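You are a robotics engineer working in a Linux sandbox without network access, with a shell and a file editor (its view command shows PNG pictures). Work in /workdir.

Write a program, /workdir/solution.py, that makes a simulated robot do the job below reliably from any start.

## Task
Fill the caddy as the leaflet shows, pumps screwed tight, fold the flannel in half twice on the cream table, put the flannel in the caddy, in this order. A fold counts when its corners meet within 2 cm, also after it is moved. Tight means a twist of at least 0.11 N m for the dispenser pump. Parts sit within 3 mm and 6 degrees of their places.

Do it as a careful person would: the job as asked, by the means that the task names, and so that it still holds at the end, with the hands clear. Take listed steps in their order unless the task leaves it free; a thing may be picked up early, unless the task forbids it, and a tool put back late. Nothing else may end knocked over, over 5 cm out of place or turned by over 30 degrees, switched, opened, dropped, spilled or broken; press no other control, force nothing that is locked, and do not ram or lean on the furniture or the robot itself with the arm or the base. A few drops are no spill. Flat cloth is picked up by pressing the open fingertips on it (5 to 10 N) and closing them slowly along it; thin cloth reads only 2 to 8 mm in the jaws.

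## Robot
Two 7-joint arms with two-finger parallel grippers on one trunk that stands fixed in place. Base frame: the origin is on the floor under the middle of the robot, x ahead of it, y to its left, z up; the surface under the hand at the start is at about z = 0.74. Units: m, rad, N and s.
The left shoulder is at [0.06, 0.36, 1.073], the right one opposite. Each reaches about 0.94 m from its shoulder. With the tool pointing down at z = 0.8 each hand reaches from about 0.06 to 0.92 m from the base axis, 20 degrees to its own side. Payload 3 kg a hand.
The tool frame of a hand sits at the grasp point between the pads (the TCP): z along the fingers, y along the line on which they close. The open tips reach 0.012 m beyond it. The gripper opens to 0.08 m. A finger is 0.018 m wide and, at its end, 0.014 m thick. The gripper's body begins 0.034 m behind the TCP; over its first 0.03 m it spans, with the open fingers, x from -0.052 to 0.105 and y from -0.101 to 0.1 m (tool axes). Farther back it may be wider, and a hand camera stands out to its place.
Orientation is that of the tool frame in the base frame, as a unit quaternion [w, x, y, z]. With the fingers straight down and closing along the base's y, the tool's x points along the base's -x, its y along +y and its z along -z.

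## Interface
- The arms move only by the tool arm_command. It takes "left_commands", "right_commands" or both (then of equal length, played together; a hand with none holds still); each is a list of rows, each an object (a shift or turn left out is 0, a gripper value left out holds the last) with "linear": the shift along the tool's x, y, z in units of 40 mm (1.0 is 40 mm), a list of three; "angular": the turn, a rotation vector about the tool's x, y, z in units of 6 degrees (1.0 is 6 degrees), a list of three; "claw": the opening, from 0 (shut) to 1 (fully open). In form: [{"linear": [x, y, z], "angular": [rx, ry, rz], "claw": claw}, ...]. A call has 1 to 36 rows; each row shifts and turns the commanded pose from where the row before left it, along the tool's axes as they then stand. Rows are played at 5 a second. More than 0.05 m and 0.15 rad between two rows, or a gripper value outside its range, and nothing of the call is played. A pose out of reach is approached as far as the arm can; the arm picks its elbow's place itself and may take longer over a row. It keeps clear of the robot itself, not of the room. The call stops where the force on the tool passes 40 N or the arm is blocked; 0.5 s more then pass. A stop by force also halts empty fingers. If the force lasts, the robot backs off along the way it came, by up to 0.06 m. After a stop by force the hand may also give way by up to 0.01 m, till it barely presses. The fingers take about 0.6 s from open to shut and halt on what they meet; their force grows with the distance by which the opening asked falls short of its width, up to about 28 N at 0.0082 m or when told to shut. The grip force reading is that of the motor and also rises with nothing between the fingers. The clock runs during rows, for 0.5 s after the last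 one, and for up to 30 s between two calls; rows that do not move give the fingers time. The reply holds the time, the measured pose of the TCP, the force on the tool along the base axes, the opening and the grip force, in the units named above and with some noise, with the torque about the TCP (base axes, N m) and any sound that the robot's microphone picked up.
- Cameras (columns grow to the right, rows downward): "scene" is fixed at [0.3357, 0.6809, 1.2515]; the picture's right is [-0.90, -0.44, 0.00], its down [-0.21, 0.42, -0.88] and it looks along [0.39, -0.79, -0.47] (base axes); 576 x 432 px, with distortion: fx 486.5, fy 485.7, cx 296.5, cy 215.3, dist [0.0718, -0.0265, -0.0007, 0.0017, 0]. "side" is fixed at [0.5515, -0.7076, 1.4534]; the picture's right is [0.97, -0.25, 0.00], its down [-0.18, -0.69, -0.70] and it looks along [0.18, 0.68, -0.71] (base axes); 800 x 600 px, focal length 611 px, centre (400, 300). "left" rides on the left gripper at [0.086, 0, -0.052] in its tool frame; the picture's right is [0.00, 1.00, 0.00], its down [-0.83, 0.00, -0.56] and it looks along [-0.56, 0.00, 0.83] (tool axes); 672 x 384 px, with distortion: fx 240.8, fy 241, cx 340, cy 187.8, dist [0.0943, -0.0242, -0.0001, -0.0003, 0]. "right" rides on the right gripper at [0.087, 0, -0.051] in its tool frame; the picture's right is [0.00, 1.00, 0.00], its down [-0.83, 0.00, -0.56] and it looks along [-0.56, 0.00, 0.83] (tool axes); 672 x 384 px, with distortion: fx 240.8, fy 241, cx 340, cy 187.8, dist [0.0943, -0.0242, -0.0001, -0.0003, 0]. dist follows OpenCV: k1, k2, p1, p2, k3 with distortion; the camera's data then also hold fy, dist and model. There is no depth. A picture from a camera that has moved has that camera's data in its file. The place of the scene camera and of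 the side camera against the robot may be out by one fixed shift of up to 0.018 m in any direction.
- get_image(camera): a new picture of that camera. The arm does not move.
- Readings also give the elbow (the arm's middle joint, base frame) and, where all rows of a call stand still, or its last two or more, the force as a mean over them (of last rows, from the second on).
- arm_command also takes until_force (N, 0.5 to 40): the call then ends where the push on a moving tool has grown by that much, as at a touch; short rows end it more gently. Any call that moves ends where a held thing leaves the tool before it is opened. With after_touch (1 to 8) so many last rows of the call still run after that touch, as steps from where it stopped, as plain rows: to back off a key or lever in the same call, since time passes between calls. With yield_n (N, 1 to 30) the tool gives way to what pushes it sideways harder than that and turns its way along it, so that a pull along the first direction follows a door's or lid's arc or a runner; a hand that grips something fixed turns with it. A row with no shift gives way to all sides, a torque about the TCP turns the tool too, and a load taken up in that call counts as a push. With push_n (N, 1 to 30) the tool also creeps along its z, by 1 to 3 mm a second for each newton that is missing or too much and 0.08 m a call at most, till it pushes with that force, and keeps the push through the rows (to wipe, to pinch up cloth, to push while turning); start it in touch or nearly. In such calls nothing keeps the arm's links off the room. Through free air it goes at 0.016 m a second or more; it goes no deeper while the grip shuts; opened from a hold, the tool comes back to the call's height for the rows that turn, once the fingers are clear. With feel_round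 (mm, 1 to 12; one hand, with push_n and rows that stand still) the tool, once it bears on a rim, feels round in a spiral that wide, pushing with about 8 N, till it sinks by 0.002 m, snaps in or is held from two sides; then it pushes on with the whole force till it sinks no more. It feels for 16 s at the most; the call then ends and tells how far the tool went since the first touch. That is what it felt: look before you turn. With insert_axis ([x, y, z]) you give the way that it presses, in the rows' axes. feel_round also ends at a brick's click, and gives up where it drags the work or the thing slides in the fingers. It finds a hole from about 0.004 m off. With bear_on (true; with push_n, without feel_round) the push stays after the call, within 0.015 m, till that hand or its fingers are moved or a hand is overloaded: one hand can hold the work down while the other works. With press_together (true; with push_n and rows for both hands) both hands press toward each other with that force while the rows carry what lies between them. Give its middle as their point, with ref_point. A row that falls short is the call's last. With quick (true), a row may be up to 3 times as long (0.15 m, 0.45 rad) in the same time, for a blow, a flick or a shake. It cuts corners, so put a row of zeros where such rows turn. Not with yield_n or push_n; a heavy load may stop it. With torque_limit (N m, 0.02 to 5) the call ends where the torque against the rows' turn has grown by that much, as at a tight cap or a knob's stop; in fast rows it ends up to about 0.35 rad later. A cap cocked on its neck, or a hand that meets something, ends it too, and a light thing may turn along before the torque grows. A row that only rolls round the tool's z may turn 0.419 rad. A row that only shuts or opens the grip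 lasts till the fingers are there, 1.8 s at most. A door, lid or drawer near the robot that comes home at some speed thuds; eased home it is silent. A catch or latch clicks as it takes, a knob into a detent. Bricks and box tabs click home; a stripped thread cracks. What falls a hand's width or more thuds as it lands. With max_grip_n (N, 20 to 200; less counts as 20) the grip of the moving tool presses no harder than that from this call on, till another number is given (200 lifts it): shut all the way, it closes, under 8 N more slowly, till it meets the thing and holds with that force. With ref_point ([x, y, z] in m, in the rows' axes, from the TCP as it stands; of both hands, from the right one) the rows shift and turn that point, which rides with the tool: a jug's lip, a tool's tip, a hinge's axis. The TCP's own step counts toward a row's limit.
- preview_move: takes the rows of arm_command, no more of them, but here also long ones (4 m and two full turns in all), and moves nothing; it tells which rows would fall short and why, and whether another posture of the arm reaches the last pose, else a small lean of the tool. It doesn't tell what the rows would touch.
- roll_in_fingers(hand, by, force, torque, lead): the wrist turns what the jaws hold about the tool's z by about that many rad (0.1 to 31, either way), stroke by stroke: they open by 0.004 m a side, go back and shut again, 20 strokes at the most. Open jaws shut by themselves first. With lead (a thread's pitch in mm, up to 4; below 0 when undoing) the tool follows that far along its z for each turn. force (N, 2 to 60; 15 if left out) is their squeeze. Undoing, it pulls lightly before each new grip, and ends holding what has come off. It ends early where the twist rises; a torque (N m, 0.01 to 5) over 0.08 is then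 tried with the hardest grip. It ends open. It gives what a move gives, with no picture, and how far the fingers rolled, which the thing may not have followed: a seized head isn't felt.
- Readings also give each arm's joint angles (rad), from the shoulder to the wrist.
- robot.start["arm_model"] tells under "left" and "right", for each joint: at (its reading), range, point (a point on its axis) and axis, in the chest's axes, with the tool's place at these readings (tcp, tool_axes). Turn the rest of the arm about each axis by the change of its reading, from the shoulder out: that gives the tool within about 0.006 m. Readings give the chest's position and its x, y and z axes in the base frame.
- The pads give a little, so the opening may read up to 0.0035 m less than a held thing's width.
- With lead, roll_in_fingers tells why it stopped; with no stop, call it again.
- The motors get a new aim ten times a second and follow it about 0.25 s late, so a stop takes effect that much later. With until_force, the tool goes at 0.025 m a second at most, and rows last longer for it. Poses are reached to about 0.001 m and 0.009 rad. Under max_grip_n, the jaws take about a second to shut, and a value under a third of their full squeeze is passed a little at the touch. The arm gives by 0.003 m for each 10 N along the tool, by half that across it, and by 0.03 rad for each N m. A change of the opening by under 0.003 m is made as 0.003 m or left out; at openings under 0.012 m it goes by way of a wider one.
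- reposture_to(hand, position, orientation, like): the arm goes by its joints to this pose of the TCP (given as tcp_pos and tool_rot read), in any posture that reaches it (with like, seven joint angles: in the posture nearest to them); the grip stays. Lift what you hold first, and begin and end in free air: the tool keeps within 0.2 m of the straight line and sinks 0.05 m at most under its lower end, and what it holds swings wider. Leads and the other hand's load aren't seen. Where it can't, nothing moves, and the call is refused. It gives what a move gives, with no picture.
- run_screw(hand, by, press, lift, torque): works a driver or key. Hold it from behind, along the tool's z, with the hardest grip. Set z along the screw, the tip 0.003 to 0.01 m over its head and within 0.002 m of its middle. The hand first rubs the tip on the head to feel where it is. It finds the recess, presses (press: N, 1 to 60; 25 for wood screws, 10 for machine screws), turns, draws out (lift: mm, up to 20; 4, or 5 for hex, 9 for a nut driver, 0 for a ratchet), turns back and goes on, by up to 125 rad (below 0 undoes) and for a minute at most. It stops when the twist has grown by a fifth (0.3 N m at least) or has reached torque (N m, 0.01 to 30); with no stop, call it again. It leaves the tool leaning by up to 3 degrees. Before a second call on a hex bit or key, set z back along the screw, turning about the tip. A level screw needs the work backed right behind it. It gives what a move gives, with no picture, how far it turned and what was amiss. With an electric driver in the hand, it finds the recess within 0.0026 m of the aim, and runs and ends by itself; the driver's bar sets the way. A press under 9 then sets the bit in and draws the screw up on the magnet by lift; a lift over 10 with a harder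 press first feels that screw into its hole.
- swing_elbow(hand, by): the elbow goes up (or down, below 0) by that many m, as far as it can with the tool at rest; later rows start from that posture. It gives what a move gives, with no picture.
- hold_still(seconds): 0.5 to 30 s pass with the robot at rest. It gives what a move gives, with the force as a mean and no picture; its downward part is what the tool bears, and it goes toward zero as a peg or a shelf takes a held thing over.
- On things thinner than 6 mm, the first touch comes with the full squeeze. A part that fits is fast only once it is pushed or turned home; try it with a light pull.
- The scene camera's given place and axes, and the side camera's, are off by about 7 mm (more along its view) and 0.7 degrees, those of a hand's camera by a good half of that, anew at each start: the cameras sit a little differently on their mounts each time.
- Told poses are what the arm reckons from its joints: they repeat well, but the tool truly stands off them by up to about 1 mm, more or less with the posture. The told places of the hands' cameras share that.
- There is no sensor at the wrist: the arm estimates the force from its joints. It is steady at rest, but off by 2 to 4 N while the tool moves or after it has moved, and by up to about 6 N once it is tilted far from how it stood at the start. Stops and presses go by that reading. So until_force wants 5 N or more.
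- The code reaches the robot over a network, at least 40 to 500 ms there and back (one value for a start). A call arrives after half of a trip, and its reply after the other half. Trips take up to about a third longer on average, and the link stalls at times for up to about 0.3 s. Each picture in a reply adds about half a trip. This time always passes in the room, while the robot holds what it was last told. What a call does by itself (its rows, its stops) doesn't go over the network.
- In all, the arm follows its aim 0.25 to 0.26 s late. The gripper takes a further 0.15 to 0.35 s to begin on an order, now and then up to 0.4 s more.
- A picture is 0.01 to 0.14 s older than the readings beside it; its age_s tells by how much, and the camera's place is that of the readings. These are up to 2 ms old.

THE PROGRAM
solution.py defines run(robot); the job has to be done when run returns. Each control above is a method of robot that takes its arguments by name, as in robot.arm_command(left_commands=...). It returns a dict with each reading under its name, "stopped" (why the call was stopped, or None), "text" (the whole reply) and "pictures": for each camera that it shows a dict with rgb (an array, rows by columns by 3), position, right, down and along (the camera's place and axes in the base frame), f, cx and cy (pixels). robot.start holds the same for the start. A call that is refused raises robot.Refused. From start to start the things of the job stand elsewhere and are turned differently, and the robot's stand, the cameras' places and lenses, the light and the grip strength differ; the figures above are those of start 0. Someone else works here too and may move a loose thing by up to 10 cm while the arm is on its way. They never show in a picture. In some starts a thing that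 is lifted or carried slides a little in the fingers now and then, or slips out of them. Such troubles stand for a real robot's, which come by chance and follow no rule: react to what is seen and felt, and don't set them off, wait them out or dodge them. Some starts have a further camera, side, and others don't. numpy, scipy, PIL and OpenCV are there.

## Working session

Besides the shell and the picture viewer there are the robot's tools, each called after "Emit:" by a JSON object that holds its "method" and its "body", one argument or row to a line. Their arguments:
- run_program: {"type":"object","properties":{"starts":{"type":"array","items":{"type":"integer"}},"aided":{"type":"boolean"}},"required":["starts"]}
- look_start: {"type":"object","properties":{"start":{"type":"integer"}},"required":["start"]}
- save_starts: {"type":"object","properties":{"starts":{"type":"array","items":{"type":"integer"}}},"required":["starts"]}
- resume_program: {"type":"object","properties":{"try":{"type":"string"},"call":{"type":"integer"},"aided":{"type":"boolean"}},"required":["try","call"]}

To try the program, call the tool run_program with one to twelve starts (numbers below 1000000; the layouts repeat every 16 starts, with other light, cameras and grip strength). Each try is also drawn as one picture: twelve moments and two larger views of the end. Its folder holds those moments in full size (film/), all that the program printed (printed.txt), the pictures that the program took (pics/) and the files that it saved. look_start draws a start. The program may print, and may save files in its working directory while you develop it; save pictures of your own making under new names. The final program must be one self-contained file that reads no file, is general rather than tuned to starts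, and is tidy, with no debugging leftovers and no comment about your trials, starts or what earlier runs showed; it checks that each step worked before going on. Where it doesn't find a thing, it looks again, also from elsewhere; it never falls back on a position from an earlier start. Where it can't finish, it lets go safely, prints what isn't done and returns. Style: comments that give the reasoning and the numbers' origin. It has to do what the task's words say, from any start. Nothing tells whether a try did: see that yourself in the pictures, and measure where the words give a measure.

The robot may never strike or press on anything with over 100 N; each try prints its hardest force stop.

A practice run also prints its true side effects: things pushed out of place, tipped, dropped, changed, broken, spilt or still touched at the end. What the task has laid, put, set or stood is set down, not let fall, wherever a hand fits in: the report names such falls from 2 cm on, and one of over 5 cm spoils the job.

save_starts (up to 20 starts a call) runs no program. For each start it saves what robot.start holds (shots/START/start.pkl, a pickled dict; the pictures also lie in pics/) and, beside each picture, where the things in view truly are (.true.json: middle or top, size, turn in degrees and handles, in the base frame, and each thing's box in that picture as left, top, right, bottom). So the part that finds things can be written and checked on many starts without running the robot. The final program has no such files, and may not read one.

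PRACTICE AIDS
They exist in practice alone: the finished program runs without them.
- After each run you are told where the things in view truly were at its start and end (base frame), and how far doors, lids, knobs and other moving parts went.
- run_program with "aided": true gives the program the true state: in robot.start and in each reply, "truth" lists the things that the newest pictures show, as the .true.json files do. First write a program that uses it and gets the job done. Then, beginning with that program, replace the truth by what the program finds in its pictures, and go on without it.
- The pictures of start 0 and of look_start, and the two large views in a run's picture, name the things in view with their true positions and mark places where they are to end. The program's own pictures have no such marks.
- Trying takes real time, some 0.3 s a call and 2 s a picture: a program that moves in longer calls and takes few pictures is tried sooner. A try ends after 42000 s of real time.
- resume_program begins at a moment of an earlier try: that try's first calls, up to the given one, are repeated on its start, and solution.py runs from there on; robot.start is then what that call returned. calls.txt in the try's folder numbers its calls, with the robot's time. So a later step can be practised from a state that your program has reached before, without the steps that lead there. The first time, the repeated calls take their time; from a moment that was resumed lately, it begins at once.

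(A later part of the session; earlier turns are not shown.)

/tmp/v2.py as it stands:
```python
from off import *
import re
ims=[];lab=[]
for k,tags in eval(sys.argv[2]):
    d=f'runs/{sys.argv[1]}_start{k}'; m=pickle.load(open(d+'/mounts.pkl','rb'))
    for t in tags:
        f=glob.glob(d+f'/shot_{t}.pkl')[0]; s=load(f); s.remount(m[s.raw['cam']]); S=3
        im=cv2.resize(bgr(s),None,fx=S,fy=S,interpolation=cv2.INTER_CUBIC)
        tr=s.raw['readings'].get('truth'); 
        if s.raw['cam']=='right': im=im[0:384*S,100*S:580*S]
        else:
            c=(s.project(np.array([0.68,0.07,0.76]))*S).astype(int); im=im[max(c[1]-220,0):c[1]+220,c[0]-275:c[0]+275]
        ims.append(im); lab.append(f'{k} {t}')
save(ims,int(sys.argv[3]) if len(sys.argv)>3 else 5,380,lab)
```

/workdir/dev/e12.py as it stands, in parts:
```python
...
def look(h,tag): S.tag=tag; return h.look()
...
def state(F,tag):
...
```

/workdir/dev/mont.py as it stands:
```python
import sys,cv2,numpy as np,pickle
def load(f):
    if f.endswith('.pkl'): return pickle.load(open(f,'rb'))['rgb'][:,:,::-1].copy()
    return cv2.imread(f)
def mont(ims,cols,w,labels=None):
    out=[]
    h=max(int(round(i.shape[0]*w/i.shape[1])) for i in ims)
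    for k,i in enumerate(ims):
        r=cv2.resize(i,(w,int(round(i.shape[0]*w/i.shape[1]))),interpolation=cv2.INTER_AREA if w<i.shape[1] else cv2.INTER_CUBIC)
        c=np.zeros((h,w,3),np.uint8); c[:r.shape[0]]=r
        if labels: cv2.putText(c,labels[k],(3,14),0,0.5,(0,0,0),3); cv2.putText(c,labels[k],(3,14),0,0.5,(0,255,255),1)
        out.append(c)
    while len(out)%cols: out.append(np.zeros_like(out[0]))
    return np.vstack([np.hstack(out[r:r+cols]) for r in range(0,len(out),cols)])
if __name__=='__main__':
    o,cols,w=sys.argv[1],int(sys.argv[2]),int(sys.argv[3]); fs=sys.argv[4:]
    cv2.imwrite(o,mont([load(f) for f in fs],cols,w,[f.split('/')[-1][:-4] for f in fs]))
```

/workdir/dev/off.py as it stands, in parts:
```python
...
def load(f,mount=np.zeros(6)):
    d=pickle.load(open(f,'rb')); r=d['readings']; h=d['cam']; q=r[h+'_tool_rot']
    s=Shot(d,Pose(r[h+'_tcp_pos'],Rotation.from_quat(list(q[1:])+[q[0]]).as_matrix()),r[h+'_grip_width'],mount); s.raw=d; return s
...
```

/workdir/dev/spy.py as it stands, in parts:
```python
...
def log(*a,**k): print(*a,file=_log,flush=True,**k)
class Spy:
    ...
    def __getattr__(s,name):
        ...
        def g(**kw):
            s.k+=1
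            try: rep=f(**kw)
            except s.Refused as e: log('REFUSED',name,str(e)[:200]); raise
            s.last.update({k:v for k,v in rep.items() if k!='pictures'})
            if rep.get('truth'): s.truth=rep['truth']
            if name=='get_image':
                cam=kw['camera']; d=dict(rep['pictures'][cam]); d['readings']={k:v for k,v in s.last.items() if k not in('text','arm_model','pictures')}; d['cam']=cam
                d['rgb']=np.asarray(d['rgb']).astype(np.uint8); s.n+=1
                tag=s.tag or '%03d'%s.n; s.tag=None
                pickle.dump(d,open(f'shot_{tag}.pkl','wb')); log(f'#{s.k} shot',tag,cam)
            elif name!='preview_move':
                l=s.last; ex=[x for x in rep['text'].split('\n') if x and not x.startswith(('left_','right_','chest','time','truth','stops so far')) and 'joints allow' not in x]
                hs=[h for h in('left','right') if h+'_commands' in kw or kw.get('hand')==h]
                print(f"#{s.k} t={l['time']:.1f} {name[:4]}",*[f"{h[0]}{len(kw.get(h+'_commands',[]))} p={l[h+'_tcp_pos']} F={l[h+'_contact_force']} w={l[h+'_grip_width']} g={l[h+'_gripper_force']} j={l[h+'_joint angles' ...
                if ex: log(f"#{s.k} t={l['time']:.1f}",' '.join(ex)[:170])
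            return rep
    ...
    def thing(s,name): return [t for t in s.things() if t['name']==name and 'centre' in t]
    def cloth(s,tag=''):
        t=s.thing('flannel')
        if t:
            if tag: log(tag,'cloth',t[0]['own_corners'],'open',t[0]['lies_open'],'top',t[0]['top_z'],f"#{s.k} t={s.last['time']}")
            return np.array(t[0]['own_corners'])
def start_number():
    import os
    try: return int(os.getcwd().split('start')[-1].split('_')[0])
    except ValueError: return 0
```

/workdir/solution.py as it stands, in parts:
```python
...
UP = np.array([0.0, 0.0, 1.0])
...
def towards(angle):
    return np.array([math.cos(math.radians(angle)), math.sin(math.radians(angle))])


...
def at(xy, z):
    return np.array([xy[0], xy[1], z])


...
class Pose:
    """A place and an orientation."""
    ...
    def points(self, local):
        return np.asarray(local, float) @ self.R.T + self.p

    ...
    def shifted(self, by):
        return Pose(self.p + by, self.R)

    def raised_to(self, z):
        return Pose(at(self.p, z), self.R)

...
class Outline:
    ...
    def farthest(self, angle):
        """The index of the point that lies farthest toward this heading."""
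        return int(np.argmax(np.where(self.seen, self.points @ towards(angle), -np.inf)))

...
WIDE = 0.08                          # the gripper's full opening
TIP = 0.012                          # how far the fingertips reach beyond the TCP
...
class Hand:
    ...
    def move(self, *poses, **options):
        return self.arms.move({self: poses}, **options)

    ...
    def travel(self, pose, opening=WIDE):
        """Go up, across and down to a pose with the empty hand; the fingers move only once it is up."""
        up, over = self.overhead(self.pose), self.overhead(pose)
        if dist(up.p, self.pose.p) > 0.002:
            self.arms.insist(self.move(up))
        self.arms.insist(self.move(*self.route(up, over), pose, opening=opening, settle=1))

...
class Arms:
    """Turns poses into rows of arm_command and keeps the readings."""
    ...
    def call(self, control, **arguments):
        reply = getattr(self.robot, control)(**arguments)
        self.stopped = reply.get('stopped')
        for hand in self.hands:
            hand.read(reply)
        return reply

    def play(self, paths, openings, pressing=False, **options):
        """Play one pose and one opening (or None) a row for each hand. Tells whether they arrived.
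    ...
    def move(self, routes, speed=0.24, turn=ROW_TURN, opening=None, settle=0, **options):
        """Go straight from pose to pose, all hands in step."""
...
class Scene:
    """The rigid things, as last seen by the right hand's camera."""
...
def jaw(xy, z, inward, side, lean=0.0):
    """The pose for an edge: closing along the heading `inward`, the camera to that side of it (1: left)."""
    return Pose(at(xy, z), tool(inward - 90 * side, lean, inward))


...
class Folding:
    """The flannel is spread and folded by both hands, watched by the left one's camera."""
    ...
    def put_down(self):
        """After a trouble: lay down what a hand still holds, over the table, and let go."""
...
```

```bash
cd /workdir; cat > /tmp/t5.py <<'E'
from off import *
for k,t in eval(sys.argv[2]):
    d=f'runs/{sys.argv[1]}_start{k}'; order=None; print(k,t)
    for f in ([d+'/shot_fold.pkl'] if t=='t0' else glob.glob(d+'/shot_t%d_*.pkl'%(int(t[1])-1)))+[d+f'/shot_{t}{s}.pkl' for s in 'phlo']+glob.glob(d+f'/shot_{t}_*.pkl'):
        r=pickle.load(open(f,'rb')); tr=r['readings'].get('truth'); tr=tr['things'] if isinstance(tr,dict) else tr
        c=np.array([x for x in tr if x['name']=='flannel'][0]['own_corners'])
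        if order is None: order=[1,0,3,2] if c[0,2]<c[1,2] else [0,1,2,3]
        c=c[order]; p=np.array(r['readings']['right_tcp_pos'])
        print('  ',os.path.basename(f)[5:-4].ljust(10),' '.join('(%4d%4d%4d)'%tuple(np.round((x-[0.6,0,0.74])*1000)) for x in c),'tcp (%4d%4d%4d)'%tuple(np.round((p-[0.6,0,0.74])*1000)))
E
./py /tmp/t5.py 018 "[(32,'t0'),(21,'t0'),(48,'t0'),(16,'t0')]"; ./py /tmp/v2.py 018 "[(16,['t0p','t0h','t0l','t0o','t0_*']),(21,['t0p','t0h','t0l','t0o','t0_*']),(32,['t3p','t3h','t3l','t3o','t3_*'])]"
```

```text
32 t0
   fold       (   6   3  22) (   3  -7  16) (   8  -6   8) (   5   6   3) tcp (-100-331 289)
   t0p        (  61   5  77) (  21  10  39) (  28  10  33) (  29  27  23) tcp (  60  60  34)
   t0h        ( 162   7 193) ( 125  17 154) ( 135  14 150) ( 134  31 142) tcp ( 162  67 160)
   t0l        (  89  17  74) (  35  21  39) (  45  14  34) (  43  32  22) tcp (  74  68  32)
   t0o        (  28   7  24) (  23  -2  10) (  41  -1   6) (  26  12   3) tcp (  50  67  37)
   t0_n7lo    (  26   7  25) (  22  -3  10) (  39  -1   6) (  24  12   3) tcp ( -99-329 290)
21 t0
   fold       (  11  -1  23) (   8  -9  15) (  13 -11   7) (   9   2   3) tcp (-101-329 290)
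   t0p        (  56   7  81) (  21   4  48) (  28   0  41) (  25  18  25) tcp (  55  59  34)
   t0h        ( 149   5 196) ( 118   9 165) ( 127   4 160) ( 122  24 146) tcp ( 151  66 160)
   t0l        (  74  15  77) (  27  17  45) (  38   5  39) (  28  29  25) tcp (  62  67  30)
   t0o        (  13  11  22) (   7   0  13) (  25  -4   7) (   8  11   3) tcp (  39  67  37)
   t0_n7op    (  11  10  22) (   6   0  13) (  24  -4   7) (   7  11   3) tcp ( -98-330 290)
48 t0
   fold       (   8  -2  23) (   5 -10  16) (  12 -11   8) (   5   2   3) tcp (-100-330 290)
   t0p        (  43  25  65) (  39  19  60) (  54  27  28) (  43  38  23) tcp (  51  32  34)
   t0h        ( 131 118 229) ( 129 113 223) ( 148 123 195) ( 138 135 188) tcp ( 145 128 201)
   t0l        (  56  40  61) (  52  33  58) (  62  38  24) (  52  48  18) tcp (  61  43  29)
   t0o        (  23   3  22) (  23  -5  11) (  30  -1   5) (  17  11   3) tcp (  42  26  37)
   t0_diag    (  21   2  21) (  21  -6  10) (  29  -3   5) (  16  10   3) tcp (-100-329 290)
16 t0
   fold       (   5  -1  25) (   3 -10  17) (   8  -9   8) (   3   3   3) tcp (-100-330 290)
   t0p        (  43  29  66) (  38  14  61) (  46  24  40) (   6   9  12) tcp (  48  28  34)
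   t0h        ( 135 126 232) ( 132 112 226) ( 142 123 206) (  52 109   9) tcp ( 144 127 201)
   t0l        (  59  47  60) (  55  33  59) (  60  39  35) (  23  93   4) tcp (  60  42  29)
   t0o        (   7  21  14) (   9   5   9) (  22   7   3) (  21  92   3) tcp (  41  23  36)
   t0_diag    (   7  21  14) (   9   5   9) (  22   7   3) (  22  92   3) tcp ( -99-329 291)
```

View /workdir/v/a.png

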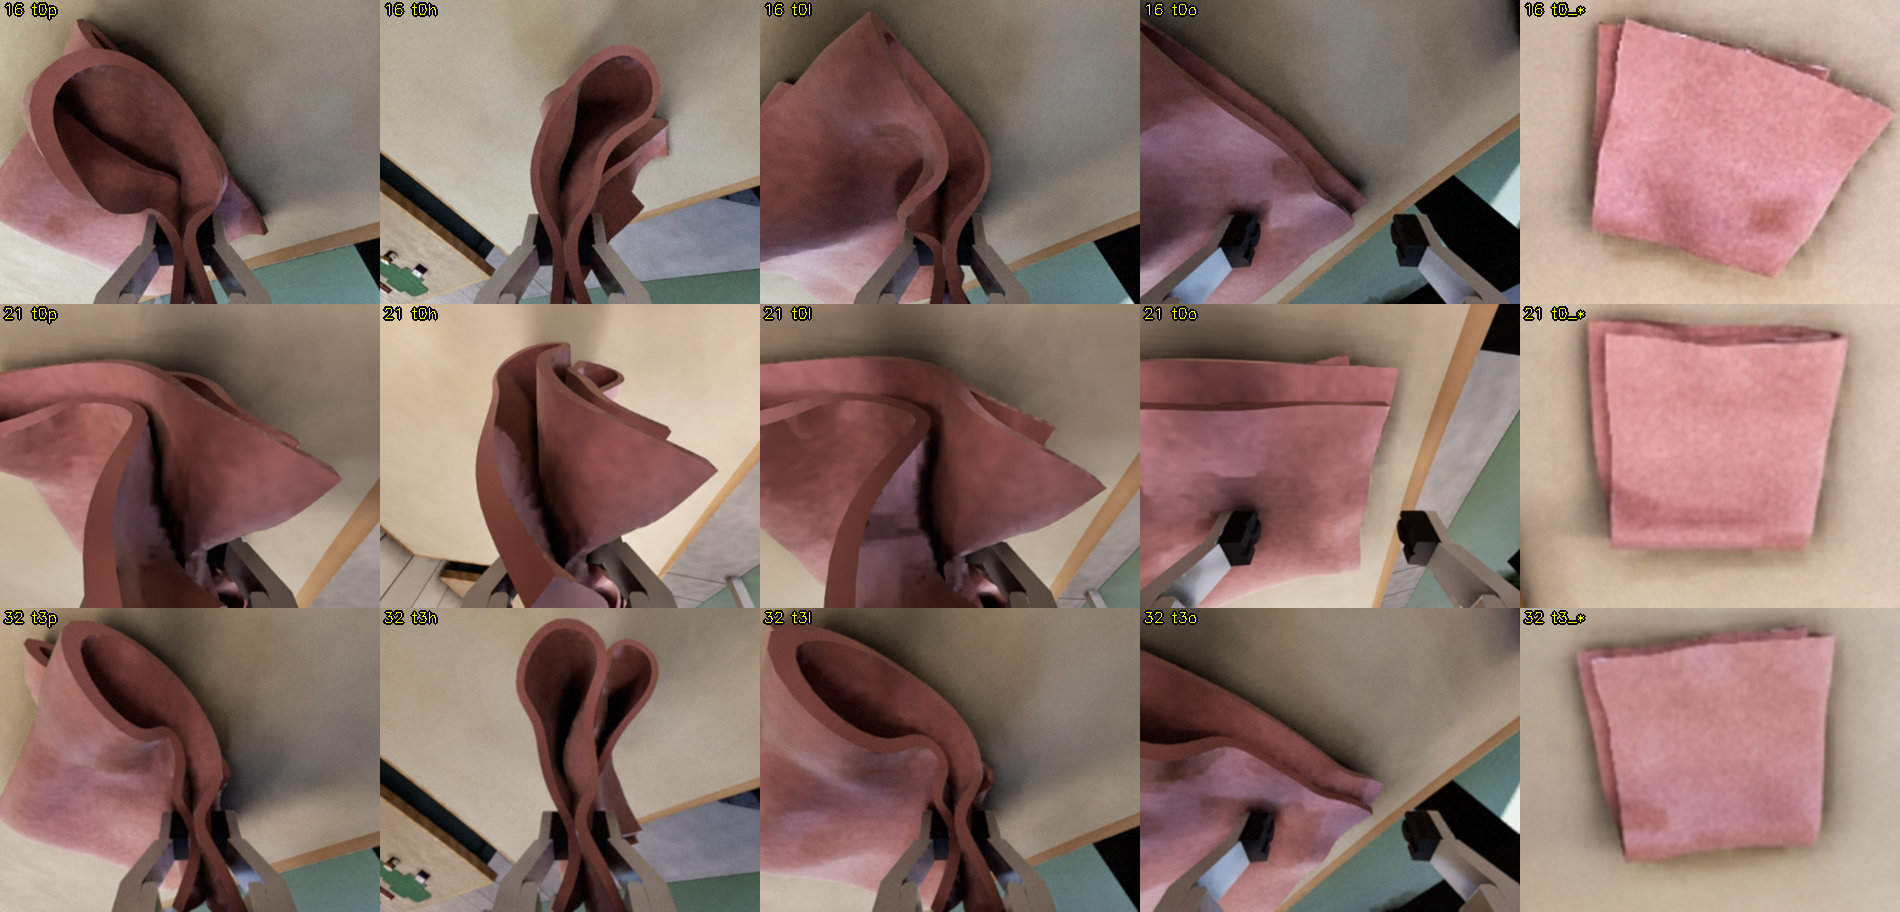

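```bash
cd /workdir; grep -n "^def \|T=\|mode" dev/e[2-8].py dev/lib0.py | cut -c1-230 | head -70; for b in 002 003 004 005 006 007 008; do for d in runs/${b}_start*; do echo -n "$d: "; head -c 150 $d/printed.txt | tr '\n' ' '; echo; done; done | head -50
```

```text
dev/e2.py:1:def run(robot):
dev/e3.py:1:def run(robot):
dev/e4.py:1:def run(robot):
dev/e5.py:2:def cloth_exp(b,var):
dev/e5.py:40:def st(b,*names):
dev/e5.py:42:def pump_exp(b,var):
dev/e5.py:78:def drag_exp(b,var):
dev/e5.py:94:def run(robot):
dev/e6.py:3:def view(target,yaw,tilt,dist,roll=0):
dev/e6.py:6:def fit(h,p,yaw,toward=None):
dev/e6.py:11:def zt(R): return 0.74+0.012*-R[2,2]+0.009*abs(R[2,0])+0.0015
dev/e6.py:12:def top(b,tag,both=False):
dev/e6.py:17:def survey(b):
dev/e6.py:33:def pinch1(b,h,g,yaw,op=0.04,dz=0,toward=None):
dev/e6.py:36:def bring(b,m):
dev/e6.py:53:def spread(b,c):
dev/e6.py:68:def both(x,z,half,lean=0): return [([x,YC+half,z],down(-90,lean,-10)),([x,YC-half,z],down(90,lean,10))]
dev/e6.py:69:def fold1(b,c,var):
dev/e6.py:91:def fold2(b,c,var):
dev/e6.py:103:def carry(b,c,var):
dev/e6.py:104:    h='right'; k=c[:,:2].mean(0); m=np.array(b.thing('flannel')[0]['centre'][:2]); d=unit(m-k); a=az(d); mode=var['carry']
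dev/e6.py:105:    if mode=='straddle': g=k+0.028*d; yaw=a; op=0.08
dev/e6.py:106:    if mode=='along': g=k+0.022*d; yaw=a-90; op=0.07
dev/e6.py:107:    if mode=='edge': u=dirv(a-45); w=dirv(a+45); g=k+0.022*w+0.024*u; yaw=a+45; op=0.065
dev/e6.py:108:    if mode=='deep': g=k+0.04*d; yaw=a; op=0.08
dev/e6.py:116:def gaps(c): return np.round(sorted(np.linalg.norm(c[i]-c[j])*1000 for i in range(4) for j in range(i))).astype(int).tolist()
dev/e6.py:117:def run(robot):
dev/e7.py:3:def look(S,h,tag): S.tag=tag; return h.look()
dev/e7.py:4:def park(A): return Pose([0.5,-0.3,1.03],tool(30))
dev/e7.py:5:def over(S,A,tag,xy=(0.66,0.11)):
dev/e7.py:9:def jaw(xy,z,inward,side,lean=0):
dev/e7.py:12:def tipz(op,lean,under):
dev/e7.py:14:def pinch(S,A,spots,V,under=0.0015,tag=None):
dev/e7.py:36:def release(S,A,inward,op,anchor):
dev/e7.py:42:def bring(S,A,k):
dev/e7.py:52:def take(S,A,c,V,tag):
dev/e7.py:60:def pair(A,x,z,half,lean=0,y=YC,a=0):
dev/e7.py:66:def go2(A,*stages,**kw): return A.move({h:[s[h] for s in stages] for h in A.hands},**kw)
dev/e7.py:67:def spread(S,A,V,Rl):
dev/e7.py:74:def fold1(S,A,V,Rl):
dev/e7.py:87:def fold2(S,A,k):
dev/e7.py:101:def carry(S,A,k):
dev/e7.py:102:    L,R=A.hands; c=S.cloth(); kk=c[:,:2].mean(0); m=np.array(S.thing('flannel')[0]['centre'][:2]); d=unit(m-kk); a=heading(d); mode=k%4
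dev/e7.py:104:    if mode==0: pinch(S,A,{R:(kk+0.026*d-towards(a+90)*0.039,a+90,1)},dict(op=0.078,outer=0,anchor=0,lean=0),under=-0.001,tag='d')
dev/e7.py:105:    if mode==1: pinch(S,A,{R:(kk+0.018*d-towards(a+90)*0.035,a+90,1)},dict(op=0.07,outer=0,anchor=0,lean=0),under=-0.001,tag='d')
dev/e7.py:106:    if mode==2: pinch(S,A,{R:(kk+0.03*towards(a-45),a+45,1)},dict(op=0.065,outer=-0.008,anchor=1,lean=15),under=0.008,tag='d')
dev/e7.py:107:    if mode==3: pinch(S,A,{R:(kk+0.065*towards(a-45),a+45,1)},dict(op=0.078,outer=-0.008,anchor=1,lean=13),under=0.008,tag='d')
dev/e7.py:109:    p=R.pose; e=d if mode<3 else towards(a+45)
dev/e7.py:111:    release(S,A,{R:heading(e)},0.05,0 if mode<2 else 1); S.cloth('opened3')
dev/e7.py:112:def gaps(c): return np.round(sorted(np.linalg.norm((c[i]-c[j])[:2])*1000 for i in range(4) for j in range(i))).astype(int).tolist()
dev/e7.py:113:def run(robot):
dev/e8.py:4:def look(h,tag): S.tag=tag; return h.look()
dev/e8.py:5:def park(h): return Pose([0.5,-0.3,1.03],tool(30)) if h.name=='right' else Pose([0.5,0.36,1.03],tool(0))
dev/e8.py:6:def overview(A,tag,y=YC,height=LAYER):
dev/e8.py:10:def calibrate(A):
dev/e8.py:20:def jaw(xy,z,inward,side,lean=0): return Pose(at(xy,z),tool(inward-90*side,lean,inward))
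dev/e8.py:21:def edge_pinch(A,spots,op,anchor,layers,gap=0.003,lean_end=None,under=None):
dev/e8.py:36:def release(A,inward,op,anchor=1,n=4):
dev/e8.py:38:def bring(A,o):
dev/e8.py:47:def hem(o):
dev/e8.py:55:def take(A,l,r,tag,clean):
dev/e8.py:66:def pair(A,x,z,half,lean=0,y=YC,a=0):
dev/e8.py:72:def go2(A,*stages,**kw): return A.move({h:[s[h] for s in stages] for h in A.hands},**kw)
dev/e8.py:73:def spread(A,l,r,tag):
dev/e8.py:79:def fl_(shot,a,b,default):
dev/e8.py:82:def fold1(A,l,r):
dev/e8.py:93:def fold2(A,o):
dev/e8.py:105:def carry(A,o,cad):
dev/e8.py:106:    L,R=A.hands; (c,_,yaw)=cv2.minAreaRect(o.points.astype(np.float32)*1000); c=np.array(c)/1000; yaw=wrap(yaw,90); mode=T['mode']; op=T['op3']
dev/e8.py:107:    a={'right':yaw+90,'near':yaw,'crease':yaw-90,'corner':yaw+135}[mode]; side={'right':1,'near':-1,'crease':-1,'corner':1}[mode]
runs/002_start0: dict_keys(['stopped', 'text', 'time', 'left_tcp_pos', 'left_tool_rot', 'left_contact_force', 'left_moment', 'left_grip_width', 'left_gripper_force', '
runs/003_start1:  cloth [[0.864, 0.297, 0.744], [0.808, 0.173, 0.743], [0.818, 0.22, 0.769], [0.692, 0.39, 0.743]] open 0.31 top 0.798 21.949999570846558 STOPPED stopp
runs/004_start0: STOPPED stopped in row 6 (left hand): the force on the tool changed by as much as was asked; the commanded pose now lies on the row's line, as far alo
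runs/004_start1: STOPPED stopped in row 5 (left hand): the force on the tool changed by as much as was asked; the commanded pose now lies on the row's line, as far alo
runs/004_start2: STOPPED stopped in row 6 (left hand): the force on the tool changed by as much as was asked; the commanded pose now lies on the row's line, as far alo
runs/004_start3: STOPPED stopped in row 6 (left hand): the force on the tool changed by as much as was asked; the commanded pose now lies on the row's line, as far alo
runs/005_start0:  t=2.8 left p=[0.7067, 0.3734, 0.7558] q=[0.0, 0.422, 0.907, 0.001] F=[0.6, 0.9, 4.5] M=[-0.12, 0.31, 0.06] w=0.0399 g=0.1 j=[-0.122, 0.782, 0.105, 1.
runs/005_start1:  t=3.4 left p=[0.7064, 0.3735, 0.7558] q=[-0.001, 0.423, 0.906, 0.001] F=[-0.1, 3.0, 4.8] M=[-0.36, 0.06, 0.01] w=0.0399 g=0.1 j=[-0.045, 0.778, 0.026
runs/005_start10:  t=3.1 left p=[0.7064, 0.3735, 0.7558] q=[0.0, 0.422, 0.907, -0.001] F=[-0.7, 1.6, 4.6] M=[-0.27, 0.18, -0.02] w=0.04 g=0.2 j=[-0.091, 0.78, 0.072, 1.
runs/005_start4:  t=3.4 left p=[0.7061, 0.3727, 0.7556] q=[-0.001, 0.422, 0.907, 0.0] F=[-0.5, 0.3, 3.7] M=[-0.02, 0.16, 0.14] w=0.0402 g=0.1 j=[-0.087, 0.78, 0.07, 1.
runs/005_start5:  t=3.3 left p=[0.7065, 0.3731, 0.756] q=[-0.002, 0.421, 0.907, 0.001] F=[0.2, 1.7, 4.1] M=[0.03, 0.13, -0.04] w=0.04 g=0.0 j=[-0.084, 0.78, 0.065, 1.7
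runs/005_start6:  t=3.2 left p=[0.7063, 0.3731, 0.7557] q=[0.0, 0.423, 0.906, 0.0] F=[-1.9, 0.9, 3.9] M=[-0.1, -0.27, 0.09] w=0.0403 g=0.5 j=[-0.061, 0.778, 0.042, 1.7
runs/005_start7:  t=3.2 left p=[0.7068, 0.3736, 0.7556] q=[0.001, 0.423, 0.906, 0.001] F=[-0.4, 0.0, 2.8] M=[-0.02, 0.19, 0.06] w=0.04 g=0.1 j=[-0.038, 0.778, 0.019, 1
runs/005_start8:  t=3.1 left p=[0.7066, 0.3736, 0.7562] q=[-0.001, 0.422, 0.907, 0.0] F=[-0.3, 1.3, 5.6] M=[0.01, 0.19, 0.01] w=0.04 g=0.1 j=[-0.086, 0.78, 0.066, 1.78
runs/006_start0: gaps 0 [array([18., 17., 15.]), array([-18., -17.,  22.])] 478 53.2 
runs/006_start1: 404 96.2 
runs/006_start10: 134 35.6 
runs/006_start11: gaps 2 [array([ 0.,  0., 11.]), array([-16.,  11.,   0.])] 799 84.2 
runs/006_start13: gaps 2 [array([-140.,  208.,   14.]), array([-44., -40.,   6.])] 580 79.3 
runs/006_start14: gaps 2 [array([-112.,  208.,   -3.]), array([-42.,  22.,  -3.])] 557 80.0 
runs/006_start4: gaps 2 [array([179., 163.,   4.]), array([116., 212.,  -5.])] 893 100.5 
runs/006_start9: 604 138.8 
runs/007_start0: [44, 50] 194 170 1103 158.1 
runs/007_start1: [121, 232] 284 179 1377 197.6 
runs/007_start11: [50, 98] 244 244 659 146.8 
runs/007_start13: [51, 119] 201 150 1234 160.8 
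runs/007_start14: [60, 97] 253 208 1082 159.5 
runs/007_start15: [35, 134] 263 218 876 157.8 
runs/007_start3: [57, 177] 259 259 606 135.7 
runs/007_start4: [179, 254] 299 139 980 160.2 
runs/007_start5: [38, 242] 205 163 1132 163.1 
runs/007_start6: [68, 184] 277 277 656 136.6 
runs/007_start8: [43, 159] 254 254 928 168.6 
runs/007_start9: [245, 253] 250 250 844 168.4 
runs/008_start0: k 0 [241, 250, 251, 273] [9, 24] 40 85 1310 140.4 
runs/008_start16: Traceback (most recent call last):   File "<frozen runpy>", line 203, in _run_module_as_main   File "<frozen runpy>", line 88, in _run_code   File "/o
runs/008_start20: Traceback (most recent call last):   File "<frozen runpy>", line 203, in _run_module_as_main   File "<frozen runpy>", line 88, in _run_code   File "/o
runs/008_start21: Traceback (most recent call last):   File "<frozen runpy>", line 203, in _run_module_as_main   File "<frozen runpy>", line 88, in _run_code   File "/o
runs/008_start24: Traceback (most recent call last):   File "<frozen runpy>", line 203, in _run_module_as_main   File "<frozen runpy>", line 88, in _run_code   File "/o
runs/008_start32: Traceback (most recent call last):   File "<frozen runpy>", line 203, in _run_module_as_main   File "<frozen runpy>", line 88, in _run_code   File "/o
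runs/008_start36: Traceback (most recent call last):   File "<frozen runpy>", line 203, in _run_module_as_main   File "<frozen runpy>", line 88, in _run_code   File "/o
runs/008_start37: Traceback (most recent call last):   File "<frozen runpy>", line 203, in _run_module_as_main   File "<frozen runpy>", line 88, in _run_code   File "/o
runs/008_start4: k 1 [241, 252, 272, 276] [15, 55] 56 53 1297 141.9 
runs/008_start40: Traceback (most recent call last):   File "<frozen runpy>", line 203, in _run_module_as_main   File "<frozen runpy>", line 88, in _run_code   File "/o
runs/008_start5: k 2 [213, 224, 270, 280] EXC no pinch 1223 149.4 
runs/008_start8: k 3 [237, 262, 267, 270] [6, 7] 50 50 1212 153.5 
```

```bash
cd /workdir; for k in 32 20 4; do grep -n "shot fold" runs/018_start$k/log.txt; done; sed -n 60,80p runs/018_start32/calls.txt | cut -c1-100; ./py -c "
import pickle
for k in (32,20,4): print(k,{a:b.round(5).tolist() for a,b in pickle.load(open(f'runs/018_start{k}/mounts.pkl','rb')).items()})"
```

```text
24:#76 shot fold left
24:#77 shot fold left
24:#77 shot fold left
60 128.9 s get_image
61 131.1 s arm_command
62 131.5 s get_image
63 133.1 s arm_command
64 134.5 s arm_command
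65 137.6 s arm_command
66 138.9 s arm_command
67 140.1 s arm_command
68 143.7 s arm_command
69 144.1 s get_image
70 145.7 s arm_command
71 147.7 s arm_command
72 149.4 s arm_command
73 151.7 s arm_command
74 152.1 s get_image
75 153.9 s arm_command
76 154.2 s get_image
77 156.8 s arm_command
78 160.0 s arm_command
79 161.5 s arm_command
80 163.0 s arm_command
32 {'right': [-0.00414, 0.00159, -0.00414, -0.00306, 0.0012, 0.00397], 'left': [0.0003, -0.0001, -0.00955, 0.00346, -0.00384, -0.00511]}
20 {'right': [-0.00053, -0.00399, 0.00198, -0.00737, 0.00127, 0.00364], 'left': [-8e-05, 0.00032, 0.00327, -0.00875, -0.0123, 0.00317]}
4 {'right': [0.00363, -0.00032, -0.00228, -0.00293, 0.00378, -5e-05], 'left': [-0.00147, -0.00273, 0.00108, -0.0027, 0.01164, 0.0031]}
```

```bash
cd /workdir; cat > dev/e13.py <<'E'
# ---- carry trials from a resumed folded state
MOUNTS={32:{'right': [-0.00414, 0.00159, -0.00414, -0.00306, 0.0012, 0.00397], 'left': [0.0003, -0.0001, -0.00955, 0.00346, -0.00384, -0.00511]},
20:{'right': [-0.00053, -0.00399, 0.00198, -0.00737, 0.00127, 0.00364], 'left': [-8e-05, 0.00032, 0.00327, -0.00875, -0.0123, 0.00317]},
4:{'right': [0.00363, -0.00032, -0.00228, -0.00293, 0.00378, -5e-05], 'left': [-0.00147, -0.00273, 0.00108, -0.0027, 0.01164, 0.0031]}}
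def top(A,F,o,yaw,tag,u=0.07,v=0.07,turn=0,op=0.08,push=14,z0=0.757,side=-1,shut=0.0,rows=10):
    R=A.right; corner=o.points[o.farthest(yaw-135)]; p=corner+towards(yaw)*u+towards(yaw+90)*v
    pose=jaw(p,z0+TIP,yaw+turn,side); R.travel(pose.raised_to(0.82),op); R.move(pose,speed=0.05,settle=1)
    A.call('arm_command',right_commands=[{}]*6,push_n=push); log('  pressed',R.force,R.pose.p[2]-TIP); zp=R.pose.p[2]
    A.call('arm_command',right_commands=[{'claw':w/WIDE,'linear':[0.005*(-1)**k,0,0]} for k,w in enumerate(list(np.linspace(op,0.02,rows+1)[1:])+[0,0,0])],push_n=push)
    log('  shut',R.force,R.pose.p[2]-TIP,R.width,A.stopped); look(R,tag+'s'); S.cloth('  shut')
    R.move(R.pose.shifted(UP*0.03),speed=0.06,settle=1); look(R,tag+'p'); log('  pinched',R.width,S.thing('flannel')[0])
    end=p+np.array([0.68,0.07])-o.middle; off=o.middle-p; far=end+off*1.6
    R.move(R.pose.raised_to(0.92),Pose(at(far+[0,-0.03],0.92),pose.R),Pose(at(far,0.9),pose.R),speed=0.13,settle=2); look(R,tag+'h'); log('  hanging',R.width,R.pose.p,S.thing('flannel')[0])
    R.move(Pose(at(far,0.82+np.linalg.norm(off)),pose.R),Pose(at(end,0.79),pose.R),Pose(at(end,zp+0.004),pose.R),speed=0.06,settle=1,pressing=True); look(R,tag+'l'); S.cloth('  laid')
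    ws=np.linspace(R.width,WIDE,9)[1:]
    A.play({R:[R.aim.shifted(UP*0.0003*(k%2)) for k in range(10)]},[*ws,None,None],pressing=True); look(R,tag+'o'); S.cloth('  opened')
    R.move(R.aim.shifted(UP*0.06),speed=0.08)
def run(robot):
    import os
    globals()['S']=Spy(robot); st=dict(robot.start)
    if 'arm_model' not in st: st['arm_model']={h:{'point':[[0,0,0],[0.06,s*0.36,0]]} for h,s in(('left',1),('right',-1))}; S.start=st
    A=Arms(S); sc=Scene(A.right); F=Folding(A,sc); t0=time.time(); k=start_number(); batch=int(os.path.basename(os.getcwd())[:3])
    for h in A.hands: h.mount[:]=MOUNTS[k][h.name]
    F.folds=2; F.last_y=0.07; fn,kw=PLAN[batch]; log(batch,fn.__name__,kw)
    try:
        o,yaw,g=state(F,'fold')
        try: fn(A,F,o,yaw,'t0',**kw)
        except Trouble as e: log('  !',e); F.put_down()
        state(F,'t0_x')
    except Exception as e: log(traceback.format_exc()); print('EXC',str(e)[:80])
    print(round(time.time()-t0),time.strftime('%X'))
E
cat > dev/plan.py <<'E'
PLAN={19:(top,dict(turn=0,u=0.06)),20:(top,dict(turn=90,side=1,u=0.06)),21:(top,dict(turn=-45,u=0.022,v=0.026,z0=0.744,push=10)),22:(top,dict(turn=90,side=1,u=0.03,v=0.07))}
E
cat src/[0-9]*.py dev/spy.py dev/e12.py dev/e13.py dev/plan.py > solution.py; ./py -c "import solution"; rm -f log.txt
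```

```text
(no output)
```

Emit:
{"method": "resume_program", "body": {
  "try": "018_start32",
  "call": 76,
  "aided": true
}}

```text
start 32: the program ran to its end; ended at 202 s after 20 calls; force stops 0; side effects: none; picture: runs/019_start32/film.png
truly, at the start (base frame, m): caddy middle [0.823, -0.261, 0.755], turned -95.0 degrees; hand wash bottle middle [0.597, -0.214, 0.789], turned -89.0 degrees; hand lotion bottle middle [0.65, -0.313, 0.789], turned -86.0 degrees; soap bar middle [0.634, -0.119, 0.771], turned -3.0 degrees; dispenser pump middle [0.64, -0.386, 0.805], turned -90.0 degrees; dispenser pump middle [0.641, -0.446, 0.805], turned -90.0 degrees; flannel middle [0.765, 0.273, 0.761], its own corners [[0.864, 0.296, 0.744], [0.808, 0.173, 0.743], [0.818, 0.22, 0.769], [0.692, 0.39, 0.743]], 31% lying open; cream table top [0.915, -0.02, 0.74], turned -90.0 degrees; caddy top [0.82, -0.292, 0.746], turned -95.0 degrees; pump holder middle [0.648, -0.416, 0.777], turned -90.0 degrees
truly, at the end (base frame, m): caddy middle [0.823, -0.261, 0.755], turned -95.0 degrees; hand wash bottle middle [0.597, -0.214, 0.789], turned -89.0 degrees; hand lotion bottle middle [0.65, -0.313, 0.789], turned -86.0 degrees; soap bar middle [0.634, -0.119, 0.771], turned -3.0 degrees; dispenser pump middle [0.64, -0.386, 0.805], turned -90.0 degrees; dispenser pump middle [0.641, -0.446, 0.805], turned -90.0 degrees; flannel middle [0.69, 0.073, 0.761], its own corners [[0.637, 0.01, 0.758], [0.635, 0.009, 0.746], [0.641, 0.015, 0.743], [0.674, 0.062, 0.742]], 22% lying open; cream table top [0.915, -0.02, 0.74], turned -90.0 degrees; caddy top [0.82, -0.292, 0.746], turned -95.0 degrees; pump holder middle [0.648, -0.416, 0.777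], turned -90.0 degrees
721 06:07:11
```

```bash
cd /workdir; grep -v "shot" runs/019_start32/log.txt | cut -c1-260; sed -i "s/m=pickle.load(open(d+'\/mounts.pkl','rb'))/m=pickle.load(open(f'runs\/018_start{k}\/mounts.pkl','rb'))/; s/for k,tags in eval(sys.argv\[2\]):/for b,k,tags in eval(sys.argv[1]):/; s/{sys.argv\[1\]}_start/{b:03d}_start/; s/int(sys.argv\[3\]) if len(sys.argv)>3 else 5/int(sys.argv[2])/; s/f'{k} {t}'/f'{b} {t}'/" /tmp/v2.py;  ./py /tmp/v2.py "[(19,32,['t0s','t0p','t0h','t0l','t0o','t0_*'])]" 3
```

```text
19 top {'turn': 0, 'u': 0.06}
STATE fold [[1, -3], [-2, -13], [3, -12]] z [19, 13, 5] gap 13 yaw -1 sides [0.139 0.15 ] [0.671 0.062] t 155.8
  pressed [-2.9 -1.8 13.7] 0.7531
  shut [ 1.7  0.9 14.2] 0.7537 0.0146 None
  shut cloth [[0.625, 0.026, 0.766], [0.622, 0.008, 0.754], [0.629, 0.007, 0.747], [0.629, 0.014, 0.743]] open 0.18 top 0.792 #8 t=170.3
  pinched 0.014 {'name': 'flannel', 'centre': [0.671, 0.061, 0.768], 'corners': [[0.728, 0.01, 0.743], [0.725, 0.116, 0.767], [0.622, 0.123, 0.773], [0.622, 0.009, 0.75]], 'top_z': 0.812, 'own_corners': [[0.625, 0.018, 0.758], [0.622, 0.009, 0.75], [0.629, 0.0
  hanging 0.014 [0.6829 0.0717 0.8999] {'name': 'flannel', 'centre': [0.686, 0.076, 0.874], 'corners': [[0.742, 0.127, 0.873], [0.641, 0.136, 0.884], [0.654, 0.018, 0.849], [0.735, 0.025, 0.853]], 'top_z': 0.925, 'own_corners': [[0.647, 0.029, 0.865], [0.654, 
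  laid cloth [[0.637, 0.025, 0.758], [0.634, 0.014, 0.747], [0.64, 0.017, 0.743], [0.672, 0.061, 0.741]] open 0.17 top 0.799 #14 t=180.1
  opened cloth [[0.638, 0.01, 0.761], [0.635, 0.009, 0.747], [0.642, 0.016, 0.743], [0.674, 0.062, 0.742]] open 0.2 top 0.804 #16 t=191.7
STATE t0_x [[-36, -53], [-38, -54], [-32, -48]] z [16, 4, 1] gap 66 yaw -1 sides [0.121 0.159] [0.691 0.07 ] t 198.1
```

View /workdir/v/a.png

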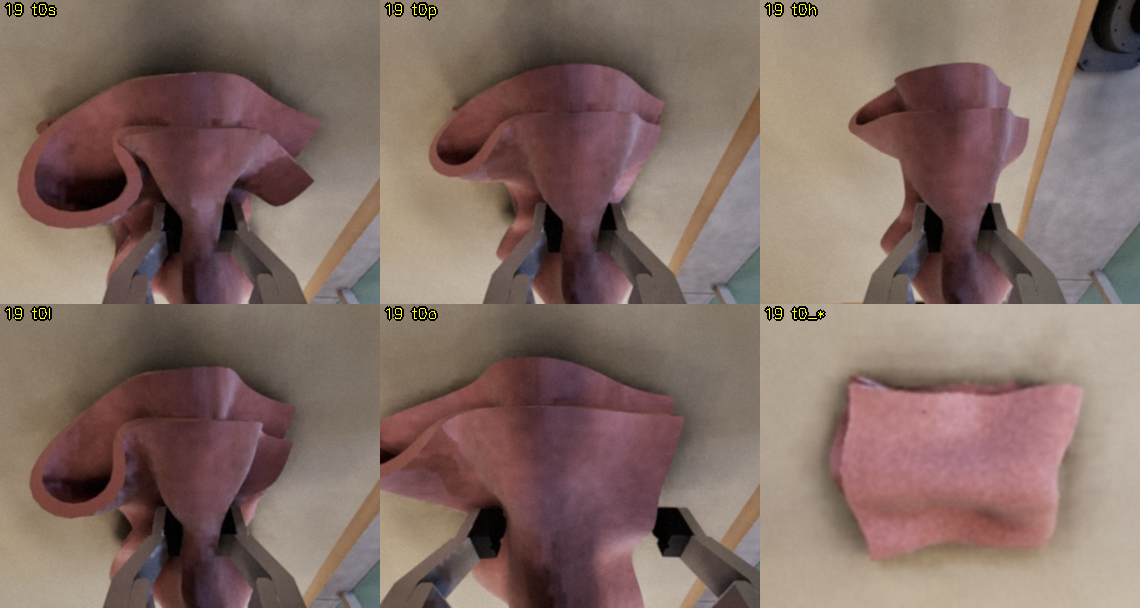

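```bash
cd /workdir; for k in 102 104 109; do echo == $k; grep -n -A14 "slipped" runs/017_start$k/log.txt | grep -v " shot " | cut -c1-200 | head -44; done
```

```text
== 102
125:  ! move_to the pump slipped out of the fingers #115 t=324
128-  fit True [0.95, 0.95, 0.95] a0.93 caddy e=1.1,-0.5,0.0 y0.2 tilt 0/0.0
131-  fit True [0.79, 0.8, 0.8] a1.00 pump holder e=0.7,-0.4,0.5 y-0.2 tilt 0/0.0
134-  fit True [0.46, 0.5, 0.68] a0.84 pump e=-1.2,-3.1,2.3 y-7.8 tilt 71/74.3
135-DONE recover #127 t=343
136-  ! fit_pump the pump cannot be taken where it is #127 t=343
137-DONE recover #127 t=343
138-  ! fit_pump the pump cannot be taken where it is #127 t=343
139-DONE recover #127 t=343
== 104
58:  ! move_to the hand wash slipped out of the fingers #50 t=110
59-#51 t=110.5 stopped in row 1 (right hand): the held thing left the tool; the commanded pose is now the measured one
60-  ! recover stopped in row 1 (right hand): the held thing left the tool; the commanded pose is now the measured one #51 t=110
63-  fit True [1.0, 1.0, 1.0] a0.99 caddy e=0.6,-0.4,-0.0 y0.2 tilt 0/0.0
66-  fit True [0.8, 0.81, 0.81] a0.91 hand wash e=1.3,0.7,0.0 y2.2 tilt 90/90.0
69-  fit True [0.96, 0.96, 0.96] a0.97 hand lotion e=1.2,-0.1,-0.0 y-0.9 tilt 0/0.0
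72-  fit True [0.81, 0.81, 0.81] a0.93 pump holder e=0.6,0.0,0.5 y-0.3 tilt 0/0.0
== 109
46:  ! move_to the soap slipped out of the fingers #37 t=77
49-  fit True [0.96, 0.96, 0.96] a1.00 caddy e=-0.7,-0.4,0.0 y-0.1 tilt 0/0.0
52-  fit True [1.0, 1.0, 1.0] a1.00 soap e=-0.6,-0.0,0.0 y-0.2 tilt 90/90.0
55-  fit True [0.95, 0.95, 0.95] a0.79 hand wash e=-0.1,-0.9,-0.0 y-1.0 tilt 0/0.0
58-  fit True [0.89, 0.89, 0.89] a0.99 hand lotion e=-0.6,-0.7,-0.0 y0.9 tilt 0/0.0
--
131:  ! move_to the hand lotion slipped out of the fingers #134 t=276
134-  fit True [0.93, 0.93, 0.93] a1.00 caddy e=-0.7,-1.2,-0.0 y-0.3 tilt 0/0.0
137-  fit True [0.91, 0.91, 0.92] a1.00 hand lotion e=-0.6,0.1,0.1 y1.5 tilt 0/0.2
140-  fit True [0.23, 0.68, 0.68] a0.97 pump holder e=-0.5,-1.2,0.5 y-0.5 tilt 0/0.0
143-  fit True [0.97, 0.97, 0.97] a0.87 pump e=-0.4,-0.6,0.5 y1.6 tilt 0/0.0
```

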